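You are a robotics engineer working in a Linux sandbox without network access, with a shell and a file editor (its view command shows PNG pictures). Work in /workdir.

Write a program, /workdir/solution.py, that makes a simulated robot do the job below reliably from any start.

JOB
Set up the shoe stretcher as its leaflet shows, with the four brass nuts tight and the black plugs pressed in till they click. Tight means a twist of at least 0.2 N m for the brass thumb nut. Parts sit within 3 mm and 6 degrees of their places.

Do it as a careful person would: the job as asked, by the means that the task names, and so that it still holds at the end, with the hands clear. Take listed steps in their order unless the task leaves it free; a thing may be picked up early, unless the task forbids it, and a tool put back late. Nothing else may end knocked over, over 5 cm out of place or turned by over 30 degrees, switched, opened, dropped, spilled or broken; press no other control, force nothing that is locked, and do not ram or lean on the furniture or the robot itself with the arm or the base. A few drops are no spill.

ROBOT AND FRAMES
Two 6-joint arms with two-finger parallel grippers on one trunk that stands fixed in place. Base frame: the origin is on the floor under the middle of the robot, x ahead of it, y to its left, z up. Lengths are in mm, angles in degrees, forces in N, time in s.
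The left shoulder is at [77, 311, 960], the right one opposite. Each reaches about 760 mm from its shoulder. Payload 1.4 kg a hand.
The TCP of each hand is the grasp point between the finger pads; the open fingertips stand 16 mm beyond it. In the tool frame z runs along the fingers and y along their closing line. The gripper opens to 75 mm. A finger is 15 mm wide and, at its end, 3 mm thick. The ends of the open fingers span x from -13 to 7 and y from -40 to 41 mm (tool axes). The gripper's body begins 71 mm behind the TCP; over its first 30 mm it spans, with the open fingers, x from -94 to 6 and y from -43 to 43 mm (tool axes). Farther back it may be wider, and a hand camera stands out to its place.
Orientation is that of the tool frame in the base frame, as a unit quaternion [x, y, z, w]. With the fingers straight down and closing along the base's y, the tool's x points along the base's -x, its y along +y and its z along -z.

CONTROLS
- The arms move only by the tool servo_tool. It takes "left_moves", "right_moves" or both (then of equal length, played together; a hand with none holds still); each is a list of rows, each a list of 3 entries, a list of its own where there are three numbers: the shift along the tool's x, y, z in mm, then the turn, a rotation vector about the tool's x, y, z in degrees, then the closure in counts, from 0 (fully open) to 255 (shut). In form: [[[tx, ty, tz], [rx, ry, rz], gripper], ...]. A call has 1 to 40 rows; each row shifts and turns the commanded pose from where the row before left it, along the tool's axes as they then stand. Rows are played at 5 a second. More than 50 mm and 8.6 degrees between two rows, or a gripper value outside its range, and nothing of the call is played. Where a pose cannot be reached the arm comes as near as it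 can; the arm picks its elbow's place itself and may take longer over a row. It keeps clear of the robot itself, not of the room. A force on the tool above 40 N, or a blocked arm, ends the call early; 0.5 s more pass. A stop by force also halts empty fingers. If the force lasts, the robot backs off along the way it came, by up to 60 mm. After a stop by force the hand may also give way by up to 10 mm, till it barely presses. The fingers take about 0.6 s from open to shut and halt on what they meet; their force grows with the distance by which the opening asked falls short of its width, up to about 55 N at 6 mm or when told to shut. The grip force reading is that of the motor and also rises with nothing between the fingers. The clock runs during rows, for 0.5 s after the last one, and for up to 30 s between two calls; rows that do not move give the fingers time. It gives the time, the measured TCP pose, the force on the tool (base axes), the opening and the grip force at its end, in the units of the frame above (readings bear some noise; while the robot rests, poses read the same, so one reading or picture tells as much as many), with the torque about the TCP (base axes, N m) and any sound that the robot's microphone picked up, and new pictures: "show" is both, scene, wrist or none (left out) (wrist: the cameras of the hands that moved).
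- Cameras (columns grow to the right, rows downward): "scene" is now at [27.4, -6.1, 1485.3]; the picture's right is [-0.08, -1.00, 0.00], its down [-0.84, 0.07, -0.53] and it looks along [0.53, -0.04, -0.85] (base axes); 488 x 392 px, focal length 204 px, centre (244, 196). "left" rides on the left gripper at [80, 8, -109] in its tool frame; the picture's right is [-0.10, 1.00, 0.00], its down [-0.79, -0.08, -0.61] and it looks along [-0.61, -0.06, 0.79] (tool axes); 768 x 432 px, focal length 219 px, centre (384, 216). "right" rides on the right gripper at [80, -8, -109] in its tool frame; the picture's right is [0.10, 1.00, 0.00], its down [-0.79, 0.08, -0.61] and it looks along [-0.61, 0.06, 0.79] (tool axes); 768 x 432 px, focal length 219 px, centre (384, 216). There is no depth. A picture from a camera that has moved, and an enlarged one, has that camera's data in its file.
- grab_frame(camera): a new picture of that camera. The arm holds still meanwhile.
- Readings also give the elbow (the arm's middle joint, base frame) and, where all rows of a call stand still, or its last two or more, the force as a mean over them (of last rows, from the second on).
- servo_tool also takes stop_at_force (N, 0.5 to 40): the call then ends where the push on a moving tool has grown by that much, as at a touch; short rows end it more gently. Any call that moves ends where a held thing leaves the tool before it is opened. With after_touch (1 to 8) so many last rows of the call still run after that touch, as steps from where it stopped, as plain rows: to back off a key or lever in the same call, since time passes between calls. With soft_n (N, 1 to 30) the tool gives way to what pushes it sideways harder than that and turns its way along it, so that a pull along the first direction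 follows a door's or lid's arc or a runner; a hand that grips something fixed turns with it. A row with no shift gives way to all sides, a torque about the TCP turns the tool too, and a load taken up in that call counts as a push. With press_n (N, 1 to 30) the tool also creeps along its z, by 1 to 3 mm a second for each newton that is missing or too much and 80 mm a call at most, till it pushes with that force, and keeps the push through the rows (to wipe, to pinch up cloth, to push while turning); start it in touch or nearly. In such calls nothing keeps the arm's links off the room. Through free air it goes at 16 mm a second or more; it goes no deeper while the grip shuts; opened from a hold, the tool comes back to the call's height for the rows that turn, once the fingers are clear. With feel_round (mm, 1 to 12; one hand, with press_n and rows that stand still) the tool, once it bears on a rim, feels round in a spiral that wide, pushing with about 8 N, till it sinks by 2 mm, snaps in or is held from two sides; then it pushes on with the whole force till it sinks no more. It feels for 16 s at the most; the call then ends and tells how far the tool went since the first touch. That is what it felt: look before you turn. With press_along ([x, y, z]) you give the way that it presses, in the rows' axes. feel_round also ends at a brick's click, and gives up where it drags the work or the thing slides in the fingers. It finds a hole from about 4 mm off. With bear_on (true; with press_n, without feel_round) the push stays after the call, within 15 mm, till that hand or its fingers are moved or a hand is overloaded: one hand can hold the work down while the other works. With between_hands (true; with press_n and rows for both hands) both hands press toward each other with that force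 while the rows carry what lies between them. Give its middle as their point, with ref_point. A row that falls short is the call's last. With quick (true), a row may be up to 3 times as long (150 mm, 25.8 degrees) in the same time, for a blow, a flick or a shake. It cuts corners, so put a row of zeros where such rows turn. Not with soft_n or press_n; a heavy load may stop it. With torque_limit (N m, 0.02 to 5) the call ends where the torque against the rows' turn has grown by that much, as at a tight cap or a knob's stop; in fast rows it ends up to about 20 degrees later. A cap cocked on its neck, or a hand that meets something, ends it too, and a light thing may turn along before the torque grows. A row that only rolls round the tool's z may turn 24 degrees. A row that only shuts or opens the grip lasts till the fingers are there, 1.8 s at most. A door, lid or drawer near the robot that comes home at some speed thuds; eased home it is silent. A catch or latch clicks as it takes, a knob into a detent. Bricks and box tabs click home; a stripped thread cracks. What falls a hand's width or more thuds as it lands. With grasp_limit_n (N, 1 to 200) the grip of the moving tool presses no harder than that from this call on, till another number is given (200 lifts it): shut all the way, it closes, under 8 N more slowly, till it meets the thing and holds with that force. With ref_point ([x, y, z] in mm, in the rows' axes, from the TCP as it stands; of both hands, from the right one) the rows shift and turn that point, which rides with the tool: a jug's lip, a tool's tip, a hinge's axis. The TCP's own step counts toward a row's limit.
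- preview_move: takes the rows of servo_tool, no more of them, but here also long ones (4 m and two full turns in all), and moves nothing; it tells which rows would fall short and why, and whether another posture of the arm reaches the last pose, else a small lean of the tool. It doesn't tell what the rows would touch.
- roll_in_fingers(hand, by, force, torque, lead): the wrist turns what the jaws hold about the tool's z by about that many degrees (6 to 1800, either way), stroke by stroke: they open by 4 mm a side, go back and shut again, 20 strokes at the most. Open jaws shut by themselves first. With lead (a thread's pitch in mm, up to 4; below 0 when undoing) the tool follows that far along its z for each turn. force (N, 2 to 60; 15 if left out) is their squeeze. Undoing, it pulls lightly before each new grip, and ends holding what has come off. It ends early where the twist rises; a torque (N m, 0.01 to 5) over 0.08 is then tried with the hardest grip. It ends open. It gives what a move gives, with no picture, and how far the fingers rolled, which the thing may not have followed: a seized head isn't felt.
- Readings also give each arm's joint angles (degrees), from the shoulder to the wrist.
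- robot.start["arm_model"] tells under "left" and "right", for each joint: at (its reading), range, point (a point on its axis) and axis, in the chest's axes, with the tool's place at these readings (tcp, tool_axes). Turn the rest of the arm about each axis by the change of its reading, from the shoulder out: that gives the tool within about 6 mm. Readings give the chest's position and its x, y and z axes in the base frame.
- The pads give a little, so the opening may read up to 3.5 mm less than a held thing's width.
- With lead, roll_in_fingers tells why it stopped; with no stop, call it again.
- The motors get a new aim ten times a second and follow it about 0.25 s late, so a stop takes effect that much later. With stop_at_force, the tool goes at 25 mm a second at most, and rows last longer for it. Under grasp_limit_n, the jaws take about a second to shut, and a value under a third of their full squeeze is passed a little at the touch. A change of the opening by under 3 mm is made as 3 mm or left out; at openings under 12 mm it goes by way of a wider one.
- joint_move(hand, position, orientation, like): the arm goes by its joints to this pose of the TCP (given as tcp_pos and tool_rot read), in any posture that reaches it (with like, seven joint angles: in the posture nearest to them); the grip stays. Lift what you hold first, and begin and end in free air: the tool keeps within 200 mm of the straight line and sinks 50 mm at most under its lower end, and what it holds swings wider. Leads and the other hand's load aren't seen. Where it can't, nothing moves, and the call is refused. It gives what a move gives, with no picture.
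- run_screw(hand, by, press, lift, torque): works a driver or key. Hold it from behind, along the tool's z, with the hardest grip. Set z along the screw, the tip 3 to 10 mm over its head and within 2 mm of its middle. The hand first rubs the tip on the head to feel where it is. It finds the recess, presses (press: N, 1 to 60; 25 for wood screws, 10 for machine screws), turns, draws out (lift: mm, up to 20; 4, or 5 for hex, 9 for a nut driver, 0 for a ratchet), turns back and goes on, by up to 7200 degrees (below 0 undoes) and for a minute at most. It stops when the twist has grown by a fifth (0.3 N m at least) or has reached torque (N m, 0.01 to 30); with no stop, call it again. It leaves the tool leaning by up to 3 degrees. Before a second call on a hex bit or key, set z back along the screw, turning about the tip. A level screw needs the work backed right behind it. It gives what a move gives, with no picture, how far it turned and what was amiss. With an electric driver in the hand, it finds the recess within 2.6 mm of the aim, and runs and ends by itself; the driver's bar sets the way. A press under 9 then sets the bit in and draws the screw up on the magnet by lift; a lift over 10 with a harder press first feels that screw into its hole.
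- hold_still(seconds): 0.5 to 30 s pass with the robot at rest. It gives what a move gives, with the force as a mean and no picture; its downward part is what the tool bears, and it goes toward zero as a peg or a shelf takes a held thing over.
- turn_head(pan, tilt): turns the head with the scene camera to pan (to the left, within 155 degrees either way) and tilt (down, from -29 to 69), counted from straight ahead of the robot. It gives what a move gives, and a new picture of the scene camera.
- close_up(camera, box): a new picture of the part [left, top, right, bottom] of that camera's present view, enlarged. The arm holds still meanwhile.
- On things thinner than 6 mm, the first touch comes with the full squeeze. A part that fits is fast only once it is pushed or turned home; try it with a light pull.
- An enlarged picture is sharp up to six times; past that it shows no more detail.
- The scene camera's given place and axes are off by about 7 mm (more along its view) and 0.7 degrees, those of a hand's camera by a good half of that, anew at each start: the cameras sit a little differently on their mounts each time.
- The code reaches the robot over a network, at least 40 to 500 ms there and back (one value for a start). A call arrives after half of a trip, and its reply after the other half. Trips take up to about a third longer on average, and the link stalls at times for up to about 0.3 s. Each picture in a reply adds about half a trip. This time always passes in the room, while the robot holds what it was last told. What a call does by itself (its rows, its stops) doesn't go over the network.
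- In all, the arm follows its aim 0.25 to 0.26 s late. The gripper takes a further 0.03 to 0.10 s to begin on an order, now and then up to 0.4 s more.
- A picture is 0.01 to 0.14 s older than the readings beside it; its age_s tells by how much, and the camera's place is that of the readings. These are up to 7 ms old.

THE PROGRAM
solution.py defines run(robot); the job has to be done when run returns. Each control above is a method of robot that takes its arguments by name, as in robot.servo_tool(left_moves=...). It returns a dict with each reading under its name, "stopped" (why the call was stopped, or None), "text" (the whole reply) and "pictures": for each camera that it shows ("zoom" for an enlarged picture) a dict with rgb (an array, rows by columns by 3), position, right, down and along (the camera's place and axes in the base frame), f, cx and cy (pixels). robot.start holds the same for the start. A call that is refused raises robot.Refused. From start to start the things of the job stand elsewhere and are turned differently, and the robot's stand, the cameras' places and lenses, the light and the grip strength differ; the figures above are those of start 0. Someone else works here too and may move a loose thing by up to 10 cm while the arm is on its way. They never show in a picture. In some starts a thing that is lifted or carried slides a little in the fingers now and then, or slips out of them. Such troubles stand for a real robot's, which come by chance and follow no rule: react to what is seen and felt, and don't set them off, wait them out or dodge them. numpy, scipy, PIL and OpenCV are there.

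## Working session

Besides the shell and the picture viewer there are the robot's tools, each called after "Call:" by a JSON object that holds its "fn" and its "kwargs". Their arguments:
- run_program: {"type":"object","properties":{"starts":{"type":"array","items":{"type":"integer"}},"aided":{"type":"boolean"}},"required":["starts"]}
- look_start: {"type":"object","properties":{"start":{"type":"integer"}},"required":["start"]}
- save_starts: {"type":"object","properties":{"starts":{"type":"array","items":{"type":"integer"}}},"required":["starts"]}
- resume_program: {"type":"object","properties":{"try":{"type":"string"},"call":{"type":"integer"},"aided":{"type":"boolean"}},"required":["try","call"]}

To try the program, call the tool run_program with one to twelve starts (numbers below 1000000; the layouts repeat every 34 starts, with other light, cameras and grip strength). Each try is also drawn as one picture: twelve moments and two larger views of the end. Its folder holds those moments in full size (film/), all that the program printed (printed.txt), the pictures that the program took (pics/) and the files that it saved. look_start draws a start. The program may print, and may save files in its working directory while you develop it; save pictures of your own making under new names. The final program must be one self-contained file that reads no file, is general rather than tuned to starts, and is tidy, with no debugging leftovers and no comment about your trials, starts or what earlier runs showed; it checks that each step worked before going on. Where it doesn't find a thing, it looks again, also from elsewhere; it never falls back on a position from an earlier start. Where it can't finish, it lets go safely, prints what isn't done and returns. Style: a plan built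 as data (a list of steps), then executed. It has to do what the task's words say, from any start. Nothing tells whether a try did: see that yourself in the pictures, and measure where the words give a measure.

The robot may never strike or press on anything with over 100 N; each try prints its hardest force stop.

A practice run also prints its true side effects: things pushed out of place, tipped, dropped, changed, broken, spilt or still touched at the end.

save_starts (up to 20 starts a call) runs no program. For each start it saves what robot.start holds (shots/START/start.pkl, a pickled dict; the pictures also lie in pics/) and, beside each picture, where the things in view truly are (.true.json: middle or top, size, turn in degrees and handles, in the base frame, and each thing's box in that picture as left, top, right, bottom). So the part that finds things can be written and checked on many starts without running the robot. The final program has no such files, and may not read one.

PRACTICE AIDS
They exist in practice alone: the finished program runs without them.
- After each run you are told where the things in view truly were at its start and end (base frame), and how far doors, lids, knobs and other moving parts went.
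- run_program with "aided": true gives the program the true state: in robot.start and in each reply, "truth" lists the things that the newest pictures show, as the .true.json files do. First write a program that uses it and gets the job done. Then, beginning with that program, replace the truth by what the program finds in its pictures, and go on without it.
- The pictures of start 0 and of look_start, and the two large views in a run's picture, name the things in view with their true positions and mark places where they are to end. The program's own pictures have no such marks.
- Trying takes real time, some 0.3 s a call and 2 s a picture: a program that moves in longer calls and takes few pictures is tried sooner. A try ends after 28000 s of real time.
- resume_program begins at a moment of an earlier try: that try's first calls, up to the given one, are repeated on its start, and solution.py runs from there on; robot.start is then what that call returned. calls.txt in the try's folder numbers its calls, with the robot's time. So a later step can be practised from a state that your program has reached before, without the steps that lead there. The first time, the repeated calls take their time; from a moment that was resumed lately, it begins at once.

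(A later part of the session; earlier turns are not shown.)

```bash
cd /workdir; cat src/h_job.py src/z_plan.py
```

```text
# ---------------------------------------------------------------- looking

NOTHING = np.zeros((0, 3))
# Places of the hand over the plate (x, outward, z, inward heading, tilt) from which it is calibrated.
CALIBRATION_VIEWS = ((-120, 90, 170, 20, 15), (-40, 100, 130, 45, 25), (-60, 60, 130, 100, 15), (0, 160, 110, 80, 35),
                     (0, 90, 120, 0, 35), (-90, 40, 110, -40, 20), (-130, 70, 110, 0, -10), (-60, 120, 110, 0, 45))


def note(*words):
    pass


def widths_for(doubt):
    deviation = np.sqrt(doubt[:3, :3].trace() + 4 * doubt[3:, 3:].trace())
    return [width for width in (40, 28, 20, 14, 9, 6, 3) if width < 2.5 * deviation + 3] + [1.5, 1]


class Eyes:
    """Keeps the knowledge of the room and the arms' calibration up to date."""

    def __init__(self, robot):
        self.link = Link(robot)
        self.arms = list(self.link.arms.values())
        for arm in self.arms:
            arm.white = white_of(robot.start["pictures"][arm.name]["rgb"])
        self.room = self.head = None

    def travel(self, arm, q, held=NOTHING, without=None, rest=2):
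        """Takes the arm to joint angles q round everything known, with the other arm out of the way."""
        for other in self.arms:
            if other is not arm:
                self.park(other)
        if not within(q, 0):
            raise Trouble("the place is out of reach")
        if np.abs(q - arm.q).max() > 25:
            arm.bias, arm.misses = np.zeros(3), 0
        for _ in range(3):
            stopped = arm.send(arm.lead(plan_way(arm, self.room.relief(without), q, max(arm.gap, 1.), held)), rest=rest)
            if stopped:
                raise Trouble(stopped)
            miss = untwist(inv(links(arm.sign, q)[6]) @ arm.measured)
            if np.linalg.norm(miss[:3]) < 12 and np.linalg.norm(miss[3:]) < 2.5:
                return
            note("travel missed", miss)
            arm.relax()
        raise Trouble("the arm did not get to its place")

    def park(self, arm):
        if np.abs(arm.q - PARKED).max() > 6:
            way = plan_way(arm, self.room.relief(), PARKED, max(arm.gap, 1.), NOTHING) if self.room else arm.swing_path(arm.q, PARKED)
            arm.send(arm.lead(way))

    def overview(self):
        for arm in self.arms:
            self.park(arm)
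        self.link.call("turn_head", pan=2, tilt=60)
        return View(self.link.overview(box((175, 830), (-520, 580), (740,))))

    def survey(self):
        view = self.overview()
        plate = find_plate(view)
        if plate is None:
            raise Trouble("the base plate was not found")
        self.head, plate = inv(plate), view.given @ plate
        robot = inv(shift(*plate[:2, 3], 757) @ turn("z", heading(plate)))
        for arm in self.arms:
            arm.calibration.base = robot
        self.room = Room(find_slab(view, self.head, robot), self.arms, table_plan(view, self.head))
        self.take_in(find_parts(view, self.head, ways_to_lie(SHAPES), *SEARCHED))
        self.room.survey()

    def missing(self):
        return [kind for kind in SHAPES if sum(part.kind == kind for part in self.room.parts) < STOCK[kind]]

    def take_in(self, found, least=SURE, most=99):
        """Adds newly found parts as far as the kit has them.

        Places where something new has turned up are trusted, and those where a part was looked for in vain are doubted."""
        def merit(part):
            return (part.merit + .3 * any(np.linalg.norm(place - part.middle()[:2]) < 25 for place in newcomers)
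                    - .55 * sum(np.linalg.norm((place - part.middle())[:2]) < 12 for place in self.room.denied))

        newcomers = self.room.newcomers() if self.room.upset else []
        supported, count = self.room.support(), len(self.room.parts)
        for part in sorted(found, key=merit, reverse=True):
            if merit(part) > least and part.kind in self.missing() and supported(part) and len(self.room.parts) < count + most:
                self.room.parts.append(part)

    def cover(self, arm, without=None):
        """What may stand in the way of the hand camera's view."""
        world = inv(arm.camera())
        return [(hand_shape(arm.gap + 1), inv(arm.calibration.camera())), (SLAB, world @ self.room.robot @ shift(3)),
                *((part.shape, world @ part.pose) for part in self.room.parts if part is not without)]

    def see_plate(self, arm, view):
        calibration, guess = arm.calibration, inv(arm.camera())
        doubt = carried(calibration.camera_doubt(arm.q, arm.play), guess)
        fit = track(view, PLATE, guess, doubt, self.cover(arm), widths_for(doubt))
        note("plate", fit.share, fit.holes, fit.length, untwist(inv(arm.tool()) @ inv(calibration.camera() @ fit.pose)))
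        if fit.share > .5 and fit.length > 150:
            calibration.learn(arm.q, arm.play, fit)
            return True
        return False

    def calibrate(self, side):
        arm = self.link.arms[side]
        calibration, good = arm.calibration, 0
        arm.set_grip(75)
        for x, y, z, yaw, tilt in CALIBRATION_VIEWS:
            poses = shift(x - np.arange(0, 200, 20.), -arm.sign * y, z) @ hand_pose(arm.sign * yaw, tilt)
            q = calibration.joints(poses)
            q = q[within(q, 8)]
            q = q[hand_room(arm, self.room.relief(), q, 75., NOTHING) == len(Relief.MARGINS)]
            if len(q):
                self.travel(arm, q[0], rest=4)
                view = arm.look()
                good += self.see_plate(arm, view)
                tool = inv(calibration.camera())
                doubt = carried(calibration.doubt[18:24, 18:24], tool) + spread(.3, .3, .3, .1, .1, .1)
                fit = track(view, fingers_shape(arm.gap), tool, doubt, [(Shape([Solid(PALM)]), tool)], (8, 5, 3, 1.5, 1))
                if fit.share > .5:
                    calibration.learn_fingers(fit)
        if good < 4:
            raise Trouble(f"the {arm.name} hand's camera could not be calibrated")

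    def close_look(self, arm, part, margin):
        return arm.look(at(part.pose, part.shape.centre) + box((-1, 1), (-1, 1), (-.6, .6)) * (.75 * part.shape.radius + margin))

    def see_loose(self, arm, part, least=.78):
        """Refines a loose part's pose, and which way up it lies; tells whether the part is there."""
        view, camera, cover = self.close_look(arm, part, 16), arm.camera(), self.cover(arm, part)
        flat, fit = settle(view, camera, part.kind, part.pose @ inv(part.tip), cover, (12, 8, 5, 3, 1.5, 1, 1), part.tip)
        (*place, yaw), level = spot(part.kind, flat), shift(z=rise(part.kind, flat))
        choices, rivals = [(flat, fit, part.tip)], []
        if part.kind == "plug" and fit.share > .1 and (fit.share < .9 or part.ambiguous):
            rivals = list(product(map(tipped, (0, 30, 68, 90)), range(0, 360, 30)))
        elif part.kind in self.room.upset:
            rivals = [(tip, yaw) for tip in (np.eye(4), *LIES[part.kind].tips) if tip[2, 2] * part.tip[2, 2] < -.9]
        for tip, yaw in rivals:
            guess = level @ resting(part.kind, *place, yaw)
            choices.append((*settle(view, camera, part.kind, guess, cover, (7, 4, 2.5, 1.5, 1), tip), tip))
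        merits = [fit.share - lean(tip) / 2000 + .08 * (part.kind != "plug") * fit.length / part.shape.radius for _, fit, tip in choices]
        flat, fit, tip = choices[np.argmax(merits)]
        note("rival", np.array(merits[:2]) * 100)
        if rivals and part.kind == "plug":
            part.ambiguous = any(merit > max(merits) - .08 and (a @ b)[:3, 2] @ (flat @ tip)[:3, 2] < .5
                                 for merit, (a, _, b) in zip(merits, choices))
        note("loose", part.kind, fit.share, fit.holes, fit.length / part.shape.radius, float(lean(tip)), np.subtract(spot(part.kind, flat), spot(part.kind, part.pose @ inv(part.tip))))
        seen = fit.share + .15 * (fit.holes > .8) > least and fit.length > 2 * part.shape.radius
        if seen:
            part.pose, part.tip = flat @ tip, tip
        return seen

    def see_held(self, arm, part, grasp):
        """The tool's pose in the frame of the part that it holds, or None."""
        part.pose = arm.tool() @ inv(grasp)
        view, mount, fits = self.close_look(arm, part, 10), arm.calibration.camera(), []
        for deviations in ((1.5, .7, 1.5, 1.5, 2.5, 2), (6, 1, 6, 3, 12, 6)):
            doubt = carried(spread(*deviations), inv(grasp))
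            fits.append(track(view, part.shape, inv(grasp @ mount), doubt, self.cover(arm, part)[:1], widths_for(doubt / 9)))
            note("held", part.kind, fits[-1].share, fits[-1].holes, untwist(inv(grasp) @ inv(mount @ fits[-1].pose)))
        fit = fits[0] if fits[0].share > fits[1].share - .06 else fits[1]
        # The polished wedge mirrors what is round it, which hides much of its outline.
        return inv(mount @ fit.pose) if fit.share > (.25 if part.kind == "wedge" else .55) else None

    def see_fitted(self, arm, part):
        """How far a part sits above where it was put; looks from elsewhere before it gives the part up."""
        doubt = spread(.5, .5, 3, 1, 1, .01) if part.kind in ("plug", "nut") else spread(1.2, 1.2, 3, 2, 2, 2)
        for again in (False, True):
            arm = again and self.look_over(part.middle()) or arm
            view = self.close_look(arm, part, 16)
            for height in (1.5, 9, 17, 27, 35, 47):
                fit = track(view, part.shape, inv(arm.camera()) @ shift(z=height) @ part.pose, doubt, self.cover(arm, part),
                            (6, 4, 2.5, 1.5, 1))
                off = untwist(inv(part.pose) @ arm.camera() @ fit.pose)
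                note("fitted", part.kind, fit.share, fit.holes, fit.length, off)
                if fit.share > (.45 if height < 2 else .65) and np.linalg.norm(off[:2]) < 5:
                    return off[2] - 1.5
        self.room.lose(part)
        raise Trouble(f"the {part.kind} is not on its seat")

    def look_over(self, point):
        """Brings a hand's camera high over a point, to a new place each time; gives the arm, or None if none gets there."""
        hands = hand_pose(np.arange(0, 360, 30.)[:, None], np.arange(-25, 36, 10.)).reshape(-1, 4, 4)
        relief, choices = self.room.relief(), []
        for arm in self.arms:
            tools = shift(*(point - at(hands @ arm.calibration.mount, [(0, -90, 220)])[:, 0]).T) @ hands
            eyes = (tools @ arm.calibration.mount)[:, :3, 3]
            robot = inv(self.room.robot)
            hidden = [SLAB.solids[0].hides(eye, at(robot, [point]), 20.)[0] for eye in at(robot, eyes)]
            cost = assess(arm, relief, tools, 58., 0)[0] + 8 * (1 - unit(eyes - point)[:, 2]) + 5. * np.array(hidden)
            choices.append((cost.min() + (np.abs(arm.q - PARKED).max() < 6) / 2, arm, tools[cost.argmin()]))
        cost, arm, tool = min(choices, key=lambda choice: choice[0])
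        if not np.isfinite(cost):
            return None
        arm.shunned.append(tool)
        self.travel(arm, arm.calibration.joints(tool), rest=3)
        return arm

    def find_round(self, arm, point, kinds, *without):
        """The parts that a hand's camera finds round a point, on the table or on other things."""
        view = arm.look(point + box((-140, 140), (-140, 140), (0,)))
        return find_parts(view, arm.camera(), ways_to_lie(kinds, self.room.upset), point[:2] - 125, point[:2] + 125, self.cover(arm)[:2],
                          [part for part in self.room.parts if part not in without], self.room.support(*without))

    def find_again(self, part, fallen=False):
        """Looks for a part from high over the place where it was; tells whether it has moved."""
        place, tip = part.middle(), part.tip
        arm = self.look_over(place)
        if fallen or not (arm and self.see_loose(arm, part)):
            found = self.find_round(arm, place, [part.kind], part) if arm else []
            note("round", [(round(float(x.merit), 2), round(float(lean(x.tip))), x.middle() - place) for x in found[:3]])
            if found:
                best = max(found, key=lambda other: other.merit - np.linalg.norm(other.middle() - place) / 400)
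                part.pose, part.tip, part.ambiguous = best.pose, best.tip, best.ambiguous
            if not found or not self.see_loose(arm, part, .6):
                self.room.lose(part)
                raise Trouble(f"the {part.kind} is not where it was")
        return np.linalg.norm(part.middle() - place) > 10 or lean(inv(tip) @ part.tip) > 1

    def scan(self, places):
        """Looks for missing parts round these places with the hands' cameras."""
        found = []
        for x, y in places:
            point, kinds = np.array([x, y, TABLE]), [kind for kind in self.missing() if kind in NEEDED]
            arm = kinds and self.look_over(point)
            if arm:
                found += self.find_round(arm, point, kinds)
                self.take_in(found)
        self.room.survey()
        return found

    def scan_front(self):
        """Scans along the robot's front, where the head's camera does not see."""
        return self.scan(at(self.room.robot, box((200,), (0, -190, 190, -380, 380), (0,)))[:, :2])

    def search(self, kind):
        """Looks everywhere for missing parts; doubtful finds of this kind count only when there is no other."""
        view = self.overview()
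        places = [place[:2] for place in self.room.lost]
        self.room.plan, self.room.lost = table_plan(view, self.head), []
        self.room.survey()
        found = find_parts(view, self.head, ways_to_lie(self.missing()), *SEARCHED, known=self.room.parts)
        self.take_in(found)
        self.room.survey()
        note("newcomers", *self.room.newcomers(), "lost", *places)
        found += self.scan(self.room.newcomers() + places) + self.scan_front() + self.scan(box((-80, 70), (-70, 70), (0,))[:, :2])
        self.take_in([part for part in found if part.kind == kind], SURE if self.room.loose(kind) else .85, 1)
        self.room.survey()
        if not self.room.loose(kind):
            self.room.denied = []
            raise Trouble(f"no {kind} was found")


# ---------------------------------------------------------------- the job

Step = namedtuple("Step", "title action arguments")
BOTH = (("left", 1), ("right", -1))


def both(action, kind, x, y, z, title):
    """The same step for the left and the right stretcher."""
    return [Step(f"{title} ({side} stretcher)", action, (kind.format(side), shift(x, sign * y, z))) for side, sign in BOTH]


def in_turn(*lists):
    return [step for steps in zip(*lists) for step in steps]


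BLOCKS = [*both("slide_on", "instep block", INSTEP_POST, STRETCHER, 26, "fit the instep block"),
          *both("slide_on", "heel block", HEEL_POST, STRETCHER, 12, "fit the heel block")]
PLAN = [
    Step("find the plate and the parts", "survey", ()),
    *(Step(f"calibrate the {side} hand", "calibrate", (side,)) for side, _ in BOTH),
    Step("look for hidden parts", "scan_front", ()),
    *both("slide_on", "heel riser", HEEL_POST, STRETCHER, 0, "fit the heel riser"),
    *both("slide_on", "wedge", INSTEP_POST, STRETCHER, 0, "fit the spreader wedge"),
    *both("slide_on", "{} inner toe", *INNER_PIN, 0, "fit the inner toe half"),
    *both("slide_on", "{} outer toe", *OUTER_PIN, 0, "fit the outer toe half"),
    *(step for half, x, y in (("inner", 64.2, 39.7), ("outer", 56.3, 95)) for step in in_turn(
        both("plug_in", "plug", x, y, 26, f"stand a plug in the {half} toe half"),
        both("press_home", "plug", x, y, 26, f"press the {half} plug till it clicks"))),
    Step("move the nuts that the blocks would shut in", "make_room", ("nut", [step.arguments for step in BLOCKS])),
    *BLOCKS,
    *(step for post, x in (("instep", INSTEP_POST), ("heel", HEEL_POST)) for step in in_turn(
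        both("slide_on", "nut", x, STRETCHER, 53.5, f"slip a nut over the {post} post"),
        both("tighten", "nut", x, STRETCHER, 46, f"tighten the {post} nut"))),
]


class Job(Hands):
    """Carries out steps, and gets the hands free again when one goes wrong."""

    ATTEMPTS = 12

    def do(self, step):
        for _ in range(self.ATTEMPTS):
            try:
                self.aim = None
                getattr(self, step.action)(*step.arguments)
                return True
            except (Trouble, self.link.robot.Refused) as trouble:
                print(f"{step.title}: {trouble}")
                note("TROUBLE", step.title, trouble)
                self.recover()
        return False

    def recover(self):
        """Notes the pose that has failed, lays down what is held and opens the fingers."""
        for _ in range(3):
            hold = self.hold
            if hold and hold.arm.gap < .5 * hold.width:
                hold.part.pose, self.hold, self.aim = hold.pose(), None, None
                self.room.lose(hold.part)
            if self.aim:
                (arm, tool), self.aim = self.aim, None
                arm.shunned.append(tool)
            if self.hold:
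                try:
                    self.set_down()
                    self.aim = None
                except (Trouble, self.link.robot.Refused) as trouble:
                    print(f"laying down the {hold.part.kind}: {trouble}")
        for arm in self.arms:
            if arm.grip == 255 and not self.hold:
                arm.set_grip(arm.gap + 12)

    def withdraw(self):
        for arm in self.arms:
            try:
                self.park(arm)
            except (Trouble, self.link.robot.Refused) as trouble:
                print(f"parking the {arm.name} arm: {trouble}")


def run(robot):
    job, steps = Job(robot), list(PLAN)
    while steps and job.do(steps[0]):
        steps.pop(0)
    job.withdraw()
    print("Not done: " + "; ".join(step.title for step in steps) if steps else "The shoe stretcher is set up.")
```

```bash
cd /workdir; cat src/i_hands.py
```

```text
# ---------------------------------------------------------------- handling

# Readings of the twist on a nut (N m), which include up to 0.2 of the joints' friction: the aim, and the least.
FIRM, TIGHT = .58, .46
# The cost of a grasp above which it pays to move other parts out of its way.
AWKWARD = 19.


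class Hold:
    """A part in a hand; grasp is the tool's pose in the part's frame."""

    def __init__(self, arm, part, grasp):
        self.arm, self.part, self.grasp, self.width = arm, part, grasp, arm.gap + 1
        self.taken = resting(part.kind, 0, 0, 0) @ grasp

    def pose(self):
        return self.arm.tool() @ inv(self.grasp)

    def laying_grasp(self):
        """The grasp to lay the part down with: the hand leans as when it took it, if the part will then settle flat."""
        pose = self.taken @ inv(self.grasp)
        if lean(pose @ inv(RESTING[self.part.kind])) > (10 if self.part.kind == "plug" else 25):
            return self.grasp
        sunk = max(TABLE - at(pose, self.part.shape.points)[:, 2].min(), 0)
        return inv(resting(self.part.kind, *spot(self.part.kind, pose))) @ shift(z=sunk) @ self.taken


class Hands(Eyes):
    """Picks parts up, sets them down and fits them; aim is the arm and tool pose being worked toward."""

    hold = aim = None

    def move(self, arm, tool, step=8., rest=2):
        stopped = arm.line(shift(*-arm.bias) @ tool, step, rest=rest)
        if stopped:
            raise Trouble(stopped)

    def sink(self, arm, tool, height, tolerance):
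        """Comes straight down to a pose from this height, again until the miss (along, across the fingers, up) is small."""
        across = turn("z", heading(tool @ turn("z", 90)) - 90)[:3, :3]
        for tries in range(8):
            if tries or arm.tool()[2, 3] < tool[2, 3] + height - 6:
                self.move(arm, shift(z=height) @ tool, 12, 1)
            self.move(arm, tool, 6, 3)
            miss = arm.tool()[:3, 3] - tool[:3, 3]
            note("sink", miss @ across, arm.bias)
            if 0 < miss[2] < 3.5 and arm.force[2] > 10:
                miss[2] = 0
            if tries and miss[2] > 5 and arm.force[2] > 8:
                raise Trouble("the fingers have come down on something")
            arm.correct(miss)
            if (np.abs(miss @ across) < np.multiply(tolerance, 1 + tries / 10)).all():
                return
        raise Trouble("the hand did not get to its place")

    def best_tool(self, arm, part, pose, grasp, width, seated=False):
        return [x[0, 0] for x in best_spin(arm, self.room.relief(part), part.kind, pose[None], grasp[None], width, seated)]

    def choose(self, kind, seat):
        """The loose part of this kind that is easiest to bring to the seat."""
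        if self.room.lost or not self.room.loose(kind):
            self.search(kind)
        parts = self.room.loose(kind)
        if len(parts) == 1:
            return parts[0]
        return min(parts, key=lambda part: Route(self.room, self.room.relief(part), part, seat).cost
                   + np.linalg.norm(part.middle() - seat[:3, 3]) / 200)

    def approach(self, part, goal):
        """Brings a hand over the part and looks at it there; gives the route that it is to take, or a drag."""
        looked = None
        for looks in range(9):
            reluctance = [0 if looked in (None, arm) else 2.5 * looks for arm in self.arms]
            move = best_move(self.room, self.room.relief(part), part, goal, reluctance)
            note("route", part.kind, move.arm.name, move.cost, getattr(move, "way", None), getattr(move, "firm", None))
            if move.cost > AWKWARD and goal.ndim == 2 and looks < 5 and self.clear_round(part, goal, move.cost):
                looked = None
            elif not np.isfinite(move.cost):
                if not self.find_again(part) and looks:
                    raise Trouble(f"no way to grip the {part.kind} was found")
            elif looked is move.arm:
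                self.aim = move.arm, move.tool
                return move
            else:
                looked = move.arm if self.inspect(part, move) else None
        raise Trouble(f"no hand settled on the {part.kind}")

    def inspect(self, part, move):
        """Looks at a part with the hand that is to take it; tells whether that has settled where it lies."""
        arm, tool = self.aim = move.arm, move.tool
        arm.set_grip(max(move.gap, 25))
        heights = np.arange(HOVER + 90 * ramp(-tool[2, 0], .3, .82), 19, -10)
        back = unit((arm.shoulder() - part.middle()) * (1, 1, 0)) * 30 * ramp(arm.calibration.joints(tool)[2], 65, 35)
        q = arm.calibration.joints(shift(*back[:2], heights) @ tool)
        self.travel(arm, q[(hand_room(arm, self.room.relief(), q, arm.gap, NOTHING) > 0).argmax()], rest=3)
        if not self.see_loose(arm, part):
            return not self.find_again(part)
        if part.ambiguous:
            self.find_again(part)
            part.ambiguous = False
            return False
        return True

    def clear_round(self, part, seat, cost):
        """Moves one of the loose parts that keep the hands from a part; tells whether there was one."""
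        others = in_the_way(self.room, part, seat, cost)
        note("in the way", [other.kind for other in others])
        if others:
            other = min(others, key=lambda other: grip_costs(self.room, self.room.relief(other), other).min())
            self.move_aside(other, [zone(part.middle(), 190)])
        return bool(others)

    def move_aside(self, part, more):
        """Lays a loose part in a place that leaves room for these things (shape, pose)."""
        stops = self.room.stops(self.room.relief(part, more=more), part.kind)
        for _ in range(6 if len(stops) else 0):
            move = self.approach(part, stops)
            if not isinstance(move, Drag):
                self.pick(part, move)
                return self.set_down(move.stops, move.rest)
            self.drag(part, move)
        raise Trouble(f"the {part.kind} could not be moved aside")

    def drag(self, part, drag):
        arm, tool = drag.arm, drag.tool
        arm.set_grip(0, rest=5)
        self.travel(arm, arm.calibration.joints(shift(z=25) @ tool), rest=1)
        self.sink(arm, shift(z=7) @ tool, 18, (1.6, 1.6, 2.5))
        self.move(arm, shift(z=-2) @ tool, 4)
        start = arm.tool()
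        note("drag from", start[:3, 3] - tool[:3, 3], arm.force)
        steps = np.linspace(0, 1, int(np.linalg.norm(drag.way) / 4))[:, None]
        path = arm.calibration.joints(shift(*(steps * drag.way).T) @ start)
        points = at(start, (0, 0, 16)) + steps * drag.way
        stopped = arm.send(arm.lead(path) + [arm.yielding(q, point, 3.5 * DOWN + 1.5 * unit(drag.way)) for q, point in zip(path, points)])
        note("dragged", stopped, arm.tool()[:3, 3] - start[:3, 3], arm.force)
        part.pose, part.ambiguous = shift(*(arm.tool() - start)[:2, 3]) @ part.pose, part.kind == "plug"
        self.move(arm, shift(z=30) @ arm.tool(), 6)

    def pick(self, part, route):
        arm, tool, gap, small = route.arm, route.tool, route.gap, part.kind in ("plug", "nut")
        depth = at(part.pose, part.shape.points)[:, 2].max() - at(tool, (0, 0, 16))[2] + 9
        if abs(arm.gap - gap) > 1.5:
            arm.set_grip(gap)
        self.travel(arm, arm.calibration.joints(shift(z=max(HOVER, depth + 15)) @ tool), rest=1)
        self.sink(arm, shift(z=depth) @ tool, 18, (3, (gap - route.width) / 4, 3))
        self.sink(arm, tool, depth, (1.8, 1.3, 1.5) if small else (4, 3, 2))
        grasp = route.grasp @ twist(untwist(inv(tool) @ arm.tool()) * (1, 0, 1, 0, 1, 0))
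        if small:
            arm.set_grip(0, rest=10, grasp_limit_n=6)
            note("touched", arm.gap)
        arm.set_grip(0, rest=6, grasp_limit_n=200)
        note("gripped", arm.gap, route.width)
        if arm.gap < route.width * .6 - 2:
            self.let_go(arm, gap)
            raise Trouble(f"the {part.kind} was missed")
        self.hold, part.tip = Hold(arm, part, grasp), np.eye(4)
        self.move(arm, shift(z=25) @ arm.tool(), rest=3)

    def fetch(self, part, seat):
        """Gets a part into a hand so that it can be fitted; gives the seat as turned for that hand, and the opening there."""
        for _ in range(8):
            route = self.approach(part, seat)
            if isinstance(route, Drag):
                self.drag(part, route)
                continue
            self.pick(part, route)
            hold = self.hold
            seen = self.see_held(hold.arm, part, hold.grasp)
            if seen is not None:
                hold.grasp = seen
                cost, tool, gap = self.best_tool(hold.arm, part, seat, seen, hold.width, True)
                note("fit cost", cost)
                if route.firm and cost < route.rest.min(initial=np.inf) + 3:
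                    return shift(*seat[:3, 3]) @ turn("z", heading(tool @ inv(seen))), gap
            self.set_down(route.stops, route.rest)
        raise Trouble(f"the {part.kind} could not be held the right way")

    def make_room(self, kind, coming):
        """Moves the loose parts of a kind that the coming ones (kind, seat) would shut in."""
        if self.room.lost:
            self.search(kind)
        more = [(SHAPES[other], seat) for other, seat in coming]
        for part in self.room.loose(kind):
            now, later = (grip_costs(self.room, self.room.relief(part, more=things), part).min() for things in ((), more))
            if later > now + 3:
                self.move_aside(part, more)

    def carry(self, pose):
        hold = self.hold
        q = hold.arm.calibration.joints(pose @ hold.grasp)
        self.travel(hold.arm, q, at(inv(hold.grasp), SURFACES[hold.part.kind]), hold.part, rest=3)

    def let_go(self, arm, gap):
        arm.set_grip(gap)
        self.hold = None
        self.move(arm, shift(z=HOVER) @ arm.tool(), 6)

    def set_down(self, stops=(), rest=0.):
        """Lays the held part on the table, at the stop from which the rest of its way is cheapest."""
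        arm, part, relief = self.hold.arm, self.hold.part, self.room.relief(self.hold.part)
        if not len(stops):
            stops, rest = self.room.stops(relief, part.kind), 0.
        grasp = self.hold.laying_grasp()
        cost, tools, gaps = (x[:, 0] for x in best_spin(arm, relief, part.kind, shift(z=3) @ stops, grasp[None], self.hold.width))
        k = (cost + rest + np.linalg.norm(tools[:, :2, 3] - arm.tool()[:2, 3], axis=1) / 1000).argmin()
        note("set down", cost[k], (cost + rest)[k], np.array(spot(part.kind, stops[k])))
        if not np.isfinite(cost[k]):
            return self.tip_off()
        self.aim = arm, tools[k]
        self.carry(shift(z=HOVER) @ tools[k] @ inv(self.hold.grasp))
        self.move(arm, shift(z=-5) @ tools[k], 5)
        note("laid", untwist(inv(tools[k]) @ arm.tool()), arm.force)
        part.pose = resting(part.kind, *spot(part.kind, arm.tool() @ inv(grasp)))
        self.let_go(arm, gaps[k])

    def tip_off(self):
        """Lets go of a part that cannot be laid flat, low over the table and leaning toward its proper side."""
        hold, arm, part, relief = self.hold, self.hold.arm, self.hold.part, self.room.relief(self.hold.part)
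        costs, heights = releases(arm, part.kind, hold.grasp, hold.width)
        best = np.argsort(costs)[:40:2]
        spots = np.array([shift(x, y, TABLE) @ turn("z", np.arange(0, 360, 20.))
                          for x, y in self.room.free_spots(relief, 30, 6)]).reshape(-1, 1, 4, 4)
        poses = spots @ shift(z=heights[best]) @ leaning(part.kind, DOWNS[best])
        cost, gap = assess(arm, relief, poses @ hold.grasp, hold.width)
        cost += costs[best] + ROOM_COST[relief.room(at(poses, SURFACES[part.kind]), 0, 0)] + np.arange(len(spots))[:, None] / 36
        if not np.isfinite(cost).any():
            raise Trouble(f"there is no place to lay the {part.kind}")
        k = np.unravel_index(cost.argmin(), cost.shape)
        note("tip off", cost[k], DOWNS[best[k[1]]], heights[best[k[1]]], float(LIES[part.kind].turns[best[k[1]]]), DOWNS[best[k[1]]] @ hold.grasp[:3, :3])
        self.aim = arm, poses[k] @ hold.grasp
        self.carry(shift(z=HOVER) @ poses[k])
        self.move(arm, shift(z=-5) @ poses[k] @ hold.grasp, 5)
        part.pose, self.hold = hold.pose(), None
        self.room.upset.add(part.kind)
        for more in (8, 20):
            arm.set_grip(hold.width + more, rest=6)
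        self.move(arm, shift(z=15) @ arm.tool() @ shift(z=-45), 4)
        self.find_again(part, fallen=True)

    def push(self, arm, point, forces, rest=3):
        """Exerts these forces in turn at a point of the hand, from where it stands."""
        stopped = arm.send([arm.q + arm.yielding(arm.q, point, force) for force in forces], rest=rest)
        if stopped and "blocked" not in stopped:
            raise Trouble(stopped)

    def shake(self, pose, strength):
        """Bears down on the held part while rocking it sideways and about its upright axis."""
        arm, place = self.hold.arm, self.hold.pose()[:3, 3]
        phase = np.linspace(0, 4 * np.pi, 33)[1:]
        sideways = (3.5 + strength) * np.sin(phase)[:, None] * np.where(phase[:, None] <= 2 * np.pi, (1, 0, 0), (0, 1, 0))
        poses = shift(*place) @ turn("z", (1 + .8 * strength) * np.sin(1.5 * phase)) @ frame(pose[:3, :3], (0, 0, 0))
        path = arm.calibration.joints(poses @ self.hold.grasp)
        leads = [arm.yielding(q, place, force + (3 + strength) * DOWN) for q, force in zip(path, sideways)]
        stopped = arm.send(arm.lead(path) + leads, rest=1)
        if stopped:
            raise Trouble(stopped)

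    def look_again(self):
        """Measures anew where the hand is and how the part lies in it."""
        hold = self.hold
        self.see_plate(hold.arm, hold.arm.look())
        seen = self.see_held(hold.arm, hold.part, hold.grasp)
        if seen is None:
            raise Trouble(f"the {hold.part.kind} is not seen in the hand")
        hold.grasp = seen

    def thread_on(self, seat):
        """Lowers the held part until it has caught its first pin or hole."""
        hold, arm, top, hunt = self.hold, self.hold.arm, catches(self.hold.part.kind, seat)[0], Hunt()
        self.aim = arm, seat @ hold.grasp
        self.carry(shift(z=top + 20) @ seat)
        for tries in range(30):
            aim = shift(*hunt.aim()) @ seat
            if tries % 5 == 0:
                self.look_again()
                if not np.isfinite(assess(arm, self.room.relief(hold.part), (shift(z=8) @ seat @ hold.grasp)[None], hold.width - 4, top + 8)[0][0]):
                    raise Trouble(f"the {hold.part.kind} has turned in the fingers")
                self.move(arm, shift(z=top + 16) @ aim @ hold.grasp, 12, 1)
            self.move(arm, shift(z=top - 5.5) @ aim @ hold.grasp, 5)
            miss = hold.pose()[:3, 3] - aim[:3, 3]
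            note("peck", miss - (0, 0, top), hunt.aim(), arm.bias, untwist(inv(aim) @ hold.pose())[3:], arm.force)
            if miss[2] < top - 2.6 - ramp(np.linalg.norm(miss[:2]), 1.5, 3.5):
                return
            hunt.missed(miss[:2] + hunt.aim())
            arm.correct(miss * (1, 1, 0))
            self.move(arm, shift(*hunt.aim(), top + 16) @ seat @ hold.grasp, 12, 3 if tries % 5 == 4 else 1)
        raise Trouble(f"the {hold.part.kind} did not catch")

    def work_down(self, seat, pitched):
        """Slides a part that has caught down its pins, shaking it where it sticks; gives the height left, if it is on them."""
        def height():
            return hold.pose()[2, 3] - seat[2, 3]

        hold, stuck = self.hold, 0
        while height() > 2.6 and stuck < 4:
            before = height()
            level = max([level for level in catches(hold.part.kind, seat) if level < before + 2.2] + [3])
            pose = pitched if level > 3 else seat
            if stuck:
                self.shake(pose, stuck)
            else:
                self.move(hold.arm, shift(z=level - 5.5) @ pose @ hold.grasp, 5)
            note("down", stuck, level, untwist(inv(seat) @ hold.pose()), hold.arm.force)
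            if np.linalg.norm((hold.pose() - seat)[:2, 3]) > 5.5:
                return np.inf
            stuck = 0 if height() < level - 2.2 or height() < before - 2.5 and stuck else stuck + 1
        return height()

    def slide_on(self, kind, seat):
        """Fits a part over its pins."""
        part = self.choose(kind, seat)
        seat, gap = self.fetch(part, seat)
        arm, pitched = self.hold.arm, seat @ turn("y", -3.5 * ("toe" in kind))
        for _ in range(4):
            self.thread_on(pitched)
            if self.work_down(seat, pitched) < 4:
                part.pose, part.fitted, grasp = seat, True, self.hold.grasp
                self.let_go(arm, gap)
                height = self.see_fitted(arm, part)
                if height < 4:
                    return
                part.pose, part.fitted = shift(z=height) @ seat, False
                self.travel(arm, arm.calibration.joints(shift(z=HOVER) @ part.pose @ grasp))
                self.sink(arm, part.pose @ grasp, HOVER, (3, 2, 2))
                arm.set_grip(0, rest=6)
                self.hold = Hold(arm, part, grasp)
            self.move(arm, shift(z=catches(kind, seat)[0] + 20 + (seat - self.hold.pose())[2, 3]) @ arm.tool())
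        raise Trouble(f"the {kind} sticks on its pins")

    def touch_pose(self, point, without=None):
        """The arm and the tool's pose that best set the shut fingertips on a point."""
        tools, relief, choices = tips_on(point, range(-15, 50, 5)), self.room.relief(without), []
        for arm in self.arms:
            for cost, tool, q in zip(assess(arm, relief, tools, 0.)[0], tools, arm.calibration.joints(tools)):
                if np.isfinite(cost):
                    choices.append((cost + 3 * np.linalg.norm(arm.yielding(q, point, DOWN)[3:]), arm, tool))
        if not choices:
            raise Trouble("no hand can get there")
        return min(choices, key=lambda choice: choice[0])[1:]

    def plug_in(self, kind, seat):
        """Stands a plug in its hole."""
        part = self.choose(kind, seat)
        seat, gap = self.fetch(part, seat)
        arm = self.hold.arm
        self.link.heard.clear()
        self.thread_on(seat)
        self.move(arm, shift(z=-1) @ seat @ self.hold.grasp, 5)
        note("in", untwist(inv(seat) @ self.hold.pose()), arm.force)
        part.pose, part.fitted = shift(z=2) @ seat, True
        self.let_go(arm, gap)
        self.see_fitted(arm, part)

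    def clicked(self):
        return any("snap" in sound or "click" in sound for sound in self.link.heard)

    def press_home(self, kind, seat):
        """Presses a plug that stands in its hole until it clicks."""
        part = self.room.fitted(kind, seat)
        if self.clicked():
            return
        arm, tool = self.aim = self.touch_pose(at(part.pose, (0, 0, 13)), part)
        self.travel(arm, arm.calibration.joints(shift(z=30) @ tool), rest=3)
        self.see_plate(arm, arm.look())
        fit = track(self.close_look(arm, part, 10), part.shape, inv(arm.camera()) @ part.pose, spread(1.5, 1.5, .7, 1, 1, .01),
                    self.cover(arm, part)[:1], (4, 2.5, 1.5, 1))
        off = (arm.camera() @ fit.pose)[:3, 3] - part.pose[:3, 3]
        note("standing", fit.share, off)
        tool, top = shift(*off[:2]) @ tool, at(part.pose, (0, 0, 13))
        arm.set_grip(0, rest=5)
        self.sink(arm, shift(z=4) @ tool, 14, (1.8, 1.3, 2.5))
        self.move(arm, shift(z=-2) @ tool, 4)
        for force in (8, 13, 17, 20, 23, 26):
            self.push(arm, top, np.outer((force - 3, force), DOWN))
            note("push", force, arm.tool()[:3, 3] - tool[:3, 3], arm.force)
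            if self.clicked():
                break
        self.push(arm, top, np.outer((.6, .3, 0), max(arm.force[2], 0) * DOWN), 0)
        self.move(arm, shift(z=30) @ tool)
        if not self.clicked():
            raise Trouble("the plug did not click")
        part.pose = shift(z=-2) @ part.pose

    def longest_stroke(self, part, seat):
        """The arm and the tool's poses for the longest clockwise turn of a nut."""
        relief, choices = self.room.relief(part), []
        for arm in self.arms:
            yaws = np.degrees(np.arctan2(*(seat[:3, 3] - arm.shoulder())[1::-1])) + np.arange(120, -121, -7.5)
            for tilt in (0, 8, 14, 20, 26, 32, 38):
                hand = hand_pose(0, tilt)
                grasp = shift(-at(hand, BITE)[0], 0, 5.5 - at(hand, [(-5, 0, 16), (6.5, 0, 16)])[:, 2].min()) @ hand
                tools = seat @ turn("z", yaws) @ grasp
                cost = assess(arm, relief, tools, 27., 30)[0]
                for run, in ndimage.find_objects(ndimage.label(cost < 2)[0]):
                    choices.append((len(cost[run]) - tilt / 4 - cost[run].sum() / 2, arm, tools[run]))
        _, arm, tools = max(choices, key=lambda choice: choice[0], default=(0, None, ()))
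        if len(tools) < 7:
            raise Trouble("no hand can turn the nut")
        return arm, tools

    def turn_along(self, arm, tools, press=0., **options):
        path = arm.calibration.joints(shift(*-arm.bias) @ tools)
        return arm.send(arm.lead(path) + arm.yielding(path, tools[0, :3, 3], press * DOWN), **options)

    def grip_nut(self, arm, force):
        arm.set_grip(0, rest=6, grasp_limit_n=force)
        if not 22 < arm.gap < 29:
            raise Trouble("the nut is not between the fingers")

    def run_down(self, arm, tools):
        """One stroke on a nut, and the way back; tells whether the nut has met resistance."""
        self.grip_nut(arm, 35)
        stopped = self.turn_along(arm, tools[1:], 2., torque_limit=.25)
        resists = arm.torque[2] > .35 or bool(stopped)
        note("stroke", stopped, arm.torque[2], arm.gap)
        arm.set_grip(38, rest=3)
        reached = np.abs(wrap(heading(tools) - heading(arm.tool()))).argmin()
        stopped = self.turn_along(arm, tools[reached::-1])
        if stopped:
            raise Trouble(stopped)
        note("back", arm.tool()[:3, 3] - tools[0, :3, 3], arm.bias)
        arm.correct(arm.tool()[:3, 3] - tools[0, :3, 3])
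        return resists

    def wind_up(self, arm, tools):
        """Turns a nut on in small steps with the hardest grip; gives the highest twist that the motors read."""
        self.grip_nut(arm, 200)
        most = 0
        for tool in [tool @ twist(untwist(inv(tool) @ following) * part)
                     for tool, following in zip(tools[:6], tools[1:]) for part in (.5, 1)]:
            if self.turn_along(arm, tool[None]):
                raise Trouble("the arm stopped while tightening")
            most = max(most, arm.torque[2])
            note("wind", arm.torque[2])
            if most > FIRM:
                break
        arm.set_grip(38, rest=3)
        return most

    def tighten(self, kind, seat):
        """Screws a nut down its post until it is tight."""
        part = self.room.fitted(kind, seat)
        arm, tools = self.longest_stroke(part, seat)
        self.aim = arm, tools[0]
        note("strokes", arm.name, len(tools), lean(tools[0]))
        arm.set_grip(40)
        self.travel(arm, arm.calibration.joints(shift(z=30) @ tools[0]), rest=3)
        self.see_plate(arm, arm.look())
        self.sink(arm, tools[0], 30, (2.5, 2.5, 2))
        for _ in range(int(4000 / (7.5 * len(tools))) + 2):
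            if self.run_down(arm, tools):
                most = self.wind_up(arm, tools)
                if most > TIGHT:
                    break
                self.turn_along(arm, tools[6::-1])
        else:
            raise Trouble("the nut does not get tight")
        self.let_go(arm, 40)
        part.pose = seat
        if self.see_fitted(arm, part) > 4:
            raise Trouble("the nut is tight but not down")


class Hunt:
    """Where a pin or hole may be, given the places where a part has missed it."""

    PLACES = np.stack(np.meshgrid(*[np.arange(-5, 5.1, .5)] * 2, indexing="ij"), -1)

    def __init__(self):
        self.chance = (1 + (self.PLACES ** 2).sum(-1) / 3) ** -2.5

    def missed(self, place):
        self.chance *= 1 - .8 * ramp(np.linalg.norm(self.PLACES - place, axis=-1), 1.8, .6)

    def aim(self):
        return self.PLACES.reshape(-1, 2)[ndimage.gaussian_filter(self.chance, 2).argmax()]
```

```bash
cd /workdir; sed -n '/STEP 6/,$p' runs/055_start1/notes.txt | head -60; ls runs/055_start1/ov | tail -30
```

```text
124 STEP 6 fit the spreader wedge (left stretcher) True clock 236 cpu 1
124 CHECKPOINT s6
124 route wedge left inf None True
124 in the way []
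124 round []
124 TROUBLE fit the spreader wedge (right stretcher) the wedge is not where it was
135 newcomers lost [ 237.5 -248.1]
135 route wedge left inf None True
135 in the way []
135 round []
135 TROUBLE fit the spreader wedge (right stretcher) the wedge is not where it was
145 newcomers [ 250.6 -247.5] lost [ 237.5 -248.1]
166 route wedge left -4.41 None False
169 rival [37.8]
169 loose wedge 0.31 0.31 1.47 94.07 [ 1.1 -0.7  0.2]
171 rival [38.6]
171 loose wedge 0.31 0.31 1.52 94.07 [1.2 0.8 1.7]
172 round [(1.12, 93, array([  1.5, -80.1,  11.4])), (0.87, 93, array([87.5, 84.4, 29.1])), (0.85, 0, array([-49.1, -52.7,   9.4]))]
173 rival [47.8]
173 loose wedge 0.43 0.43 1.18 92.63 [ 0.4 -1.6 -0.1]
173 TROUBLE fit the spreader wedge (right stretcher) the wedge is not where it was
184 newcomers [ 250.  -248.2] lost [-211.8  174.2]
214 route wedge left inf None True
214 in the way []
214 round []
214 TROUBLE fit the spreader wedge (right stretcher) the wedge is not where it was
225 newcomers [ 249.3 -248.5] [325. 274.] lost [ 237.5 -248.1]
251 route wedge left 10.90 None False
254 rival [85.4]
254 loose wedge 0.84 0.84 0.13 0.00 [-4.  -0.4 -4.1]
256 rival [16.4]
256 loose wedge 0.12 0.00 0.52 0.00 [-5.2 -4.8  2.9]
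257 round [(0.73, 94, array([122.8, -87. ,  -9.4])), (0.65, 94, array([ 122.5, -128.6,   -9.4]))]
258 rival [47.6]
258 loose wedge 0.34 0.42 2.25 94.07 [-0.1 -1.9  0.1]
258 TROUBLE fit the spreader wedge (right stretcher) the wedge is not where it was
269 newcomers [ 249.4 -248.3] lost [-214.3  220.8]
295 route wedge left -6.37 None False
298 rival [23.3]
298 loose wedge 0.24 0.24 0.50 91.00 [ 0.6 -0.   3.3]
300 rival [30.]
300 loose wedge 0.27 0.27 0.98 91.00 [-1.8  2.5 -3. ]
301 round [(0.7, 0, array([-71.3, -10.9,  -8.9])), (0.59, 93, array([105.5, -33.2,  17.4])), (0.44, 0, array([-20. ,  -3.2,   6.7]))]
302 rival [39.2]
302 loose wedge 0.26 0.22 1.63 0.00 [  2.2   0.6 -10.7]
302 TROUBLE fit the spreader wedge (right stretcher) the wedge is not where it was
313 newcomers [ 250.6 -247.6] [325. 274.] lost [-233.5   94.8]
337 route wedge left inf None True
337 in the way []
337 round []
337 TROUBLE fit the spreader wedge (right stretcher) the wedge is not where it was
348 newcomers [ 250.4 -248. ] [215.7  39.3] lost [175.6  54. ]
369 route wedge left 16.55 None False
372 rival [44.7]
372 loose wedge 0.32 0.32 1.62 0.00 [ 6.8 -7.  -2.6]
374 rival [55.1]
374 loose wedge 0.39 0.39 2.01 0.00 [ 4.1 -4.2 -1.1]
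375 round [(0.72, 0, array([ 34.4, -98.6, -13.8]))]
376 rival [26.1]
376 loose wedge 0.17 0.43 1.12 0.00 [-0.9 -0.1  3.5]
0462.jpg
0463.jpg
0464.jpg
0477.jpg
0479.jpg
0481.jpg
0484.jpg
0487.jpg
0490.jpg
0493.jpg
0496.jpg
0499.jpg
0502.jpg
0506.jpg
0508.jpg
0509.jpg
0510.jpg
0523.jpg
0526.jpg
0528.jpg
0530.jpg
0533.jpg
0536.jpg
0539.jpg
0542.jpg
0545.jpg
0553.jpg
0555.jpg
0556.jpg
0557.jpg
```

```bash
cd /workdir; cat dev/ck.py; cat dev/t7.py; ls runs/055_start1 runs/055_start1/pics | head -40; cat shots/1/pics/000_scene.true.json | head -60
```

```text
from lab import *
import lab,sys
K.note=print
def load(p):
    J,i,n=pickle.load(open("/workdir/runs/"+p+".pkl","rb"))
    for q in J.room.parts: q.kind=q.kind.replace("spare bar","plug stand")
    return upgrade(J)
def near(J,x,y): return min(J.room.parts,key=lambda p:np.linalg.norm(at(inv(J.room.robot),p.middle())[:2]-(x,y)))
def relmap(J,p,f="/workdir/v/m.png",r=220):
    room=J.room; rel=room.relief()
    H=np.clip((rel.heights/10+17)*4,0,255).astype(np.uint8); im=cv2.applyColorMap(H,cv2.COLORMAP_TURBO)
    T=cv2.resize(np.uint8(room.table),None,fx=2,fy=2,interpolation=0); im[(T==0)&(H==0)]=128
    c=(p.middle()[:2]-AREA[0]).astype(int); im=cv2.copyMakeBorder(im,r,r,r,r,0)[c[0]:c[0]+2*r,c[1]:c[1]+2*r].copy(); cv2.circle(im,(r,r),30,(255,255,255))
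    return im[::-1,::-1]
from t6 import *
class A:
    def __init__(s,n,B): s.name=n; s.sign=SIDES[n]; s.calibration=Calibration(s.sign,B); s.q=PARKED; s.shunned=[]
    shoulder=Arm.shoulder
def room_of(st):
    PL,cam,ps=pickle.load(open("/workdir/dev/layouts.pkl","rb"))[st]
    try: table,H=pickle.load(open(f"/tmp/room{st}.pkl","rb"))
    except Exception:
        table,H=survey_table(table_plan(remosaic(st),cam),[(PLATE,np.eye(4)),(FITTINGS,np.eye(4))]+[(SHAPES[k],p) for k,p in ps]); pickle.dump((table,H),open(f"/tmp/room{st}.pkl","wb"))
    R=Room(inv(PL),[A(n,inv(PL)) for n in SIDES],type("P",(),{"valid":table})); R.table,R.clutter,R.parts=table,H,[Part(k,p) for k,p in ps]
    return R,PL
if __name__=="__main__":
  for st in map(int,sys.argv[1:]):
    room,PL=room_of(st); t=time.time(); out=[]
    PL2=[s.arguments for s in PLAN if s.action in ("slide_on","plug_in")]
    for i,(kind,S) in enumerate(PL2):
        ps=sorted([p for p in room.parts if p.kind==kind and not p.fitted],key=lambda p:p.pose[1,3]); ys=sorted(s[1,3] for k,s in PL2[i:] if k==kind)
        if kind=="instep block" and S[1,3]>0:
            for n in room.loose("nut"):
                a=grip_costs(room,room.relief(n),n).min(); b=grip_costs(room,room.relief(n,more=[(SHAPES[k],q) for k,q in [s.arguments for s in BLOCKS]]),n).min()
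                if b>a+3: out.append("<nut %.0f->%.0f>"%(a,b)); n.pose=room.stops(room.relief(n),"nut")[0]
        if not ps: continue
        p=ps[min(ys.index(S[1,3]),len(ps)-1)]; r=Route(room,room.relief(p),p,S)
        x,y,yaw=spot(kind,p.pose); b=at(PL,(x,y,0))
        if r.cost>11: out.append("%s:%.0f@%d,%d,%d"%("".join(w[0] for w in kind.split()[-2:]),r.cost,*b[:2],yaw))
        if r.cost>13+4*(kind=="plug"):
            d=Drag(room,room.relief(p),p); out.append("[drag %.0f"%d.cost)
            if np.isfinite(d.cost):
                p.pose=shift(*d.way)@p.pose; out.append("%s %s tilt %.0f q%s then %.0f]"%(d.arm.name,d.way[:2].round(),180-lean(d.tool),d.arm.calibration.joints(d.tool).round(),Route(room,room.relief(p),p,S).cost))
        p.pose,p.fitted=S,True
    print(st,"%.0fs"%(time.time()-t),*out)
runs/055_start1:
calls.txt
ck
film
film.png
log.pkl
notes.txt
ov
pics
printed.txt
solution.py

runs/055_start1/pics:
000_left.json
000_left.png
000_right.json
000_right.png
000_scene.json
000_scene.png
004_scene.json
004_scene.png
005_scene.json
005_scene.png
006_zoom.json
006_zoom.png
007_zoom.json
007_zoom.png
008_zoom.json
008_zoom.png
009_zoom.json
009_zoom.png
010_zoom.json
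010_zoom.png
011_zoom.json
011_zoom.png
012_zoom.json
012_zoom.png
013_zoom.json
013_zoom.png
018_left.json
{"time_s": 0.0, "things": [{"name": "left outer toe half", "centre": [597.0, 266.0, 753.0], "size": [46.0, 146.0, 26.0], "yaw": -98.0, "tilt": 0, "foot_top_z": [740.0, 766.0]}, {"name": "left inner toe half", "centre": [592.0, 188.0, 753.0], "size": [43.0, 153.0, 26.0], "yaw": -83.0, "tilt": 0, "foot_top_z": [740.0, 766.0]}, {"name": "spreader wedge", "centre": [473.0, 276.0, 753.0], "size": [27.0, 43.0, 26.0], "yaw": 43.0, "tilt": 0, "foot_top_z": [740.0, 766.0]}, {"name": "instep block", "centre": [355.0, 452.0, 750.0], "size": [58.0, 64.0, 20.0], "yaw": -5.0, "tilt": 0, "foot_top_z": [740.0, 760.0], "box": [130, 208, 149, 224]}, {"name": "heel riser", "centre": [335.0, -16.0, 746.0], "size": [58.0, 72.0, 12.0], "yaw": 180.0, "tilt": 0, "foot_top_z": [740.0, 752.0], "box": [253, 224, 273, 241]}, {"name": "heel block", "centre": [357.0, 216.0, 757.0], "size": [58.0, 72.0, 34.0], "yaw": -16.0, "tilt": 0, "foot_top_z": [740.0, 774.0], "box": [188, 209, 211, 229]}, {"name": "right outer toe half", "centre": [515.0, -236.0, 753.0], "size": [46.0, 146.0, 26.0], "yaw": -83.0, "tilt": 0, "foot_top_z": [740.0, 766.0], "box": [312, 178, 330, 212]}, {"name": "right inner toe half", "centre": [601.0, -128.0, 753.0], "size": [43.0, 153.0, 26.0], "yaw": -100.0, "tilt": 0, "foot_top_z": [740.0, 766.0], "box": [287, 161, 301, 191]}, {"name": "spreader wedge", "centre": [761.0, -217.0, 753.0], "size": [27.0, 43.0, 26.0], "yaw": 83.0, "tilt": 0, "foot_top_z": [740.0, 766.0], "box": [310, 142, 317, 153]}, {"name": "instep block", "centre": [733.0, -294.0, 750.0], "size": [58.0, 64.0, 20.0], "yaw": 24.0, "tilt": 0, "foot_top_z": [740.0, 760.0], "box": [322, 147, 339, 160]}, {"name":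 "heel riser", "centre": [454.0, -134.0, 746.0], "size": [58.0, 72.0, 12.0], "yaw": -161.0, "tilt": 0, "foot_top_z": [740.0, 752.0], "box": [286, 197, 306, 213]}, {"name": "heel block", "centre": [572.0, -361.0, 757.0], "size": [58.0, 72.0, 34.0], "yaw": -3.0, "tilt": 0, "foot_top_z": [740.0, 774.0], "box": [341, 175, 363, 192]}, {"name": "pressure plug", "centre": [342.0, 149.0, 749.0], "size": [18.0, 18.0, 22.0], "yaw": 177.0, "tilt": 90, "foot_top_z": [736.0, 762.0]}, {"name": "pressure plug", "centre": [687.0, 360.0, 749.0], "size": [18.0, 18.0, 22.0], "yaw": 82.0, "tilt": 90, "foot_top_z": [740.0, 758.0]}, {"name": "brass thumb nut", "centre": [387.0, 304.0, 747.0], "size": [27.0, 27.0, 14.0], "yaw": -24.0, "tilt": 0, "foot_top_z": [740.0, 754.0]}, {"name": "brass thumb nut", "centre": [469.0, 169.0, 747.0], "size": [27.0, 27.0, 14.0], "yaw": 61.0, "tilt": 0, "foot_top_z": [740.0, 754.0], "box": [215, 192, 221, 199]}]}
```

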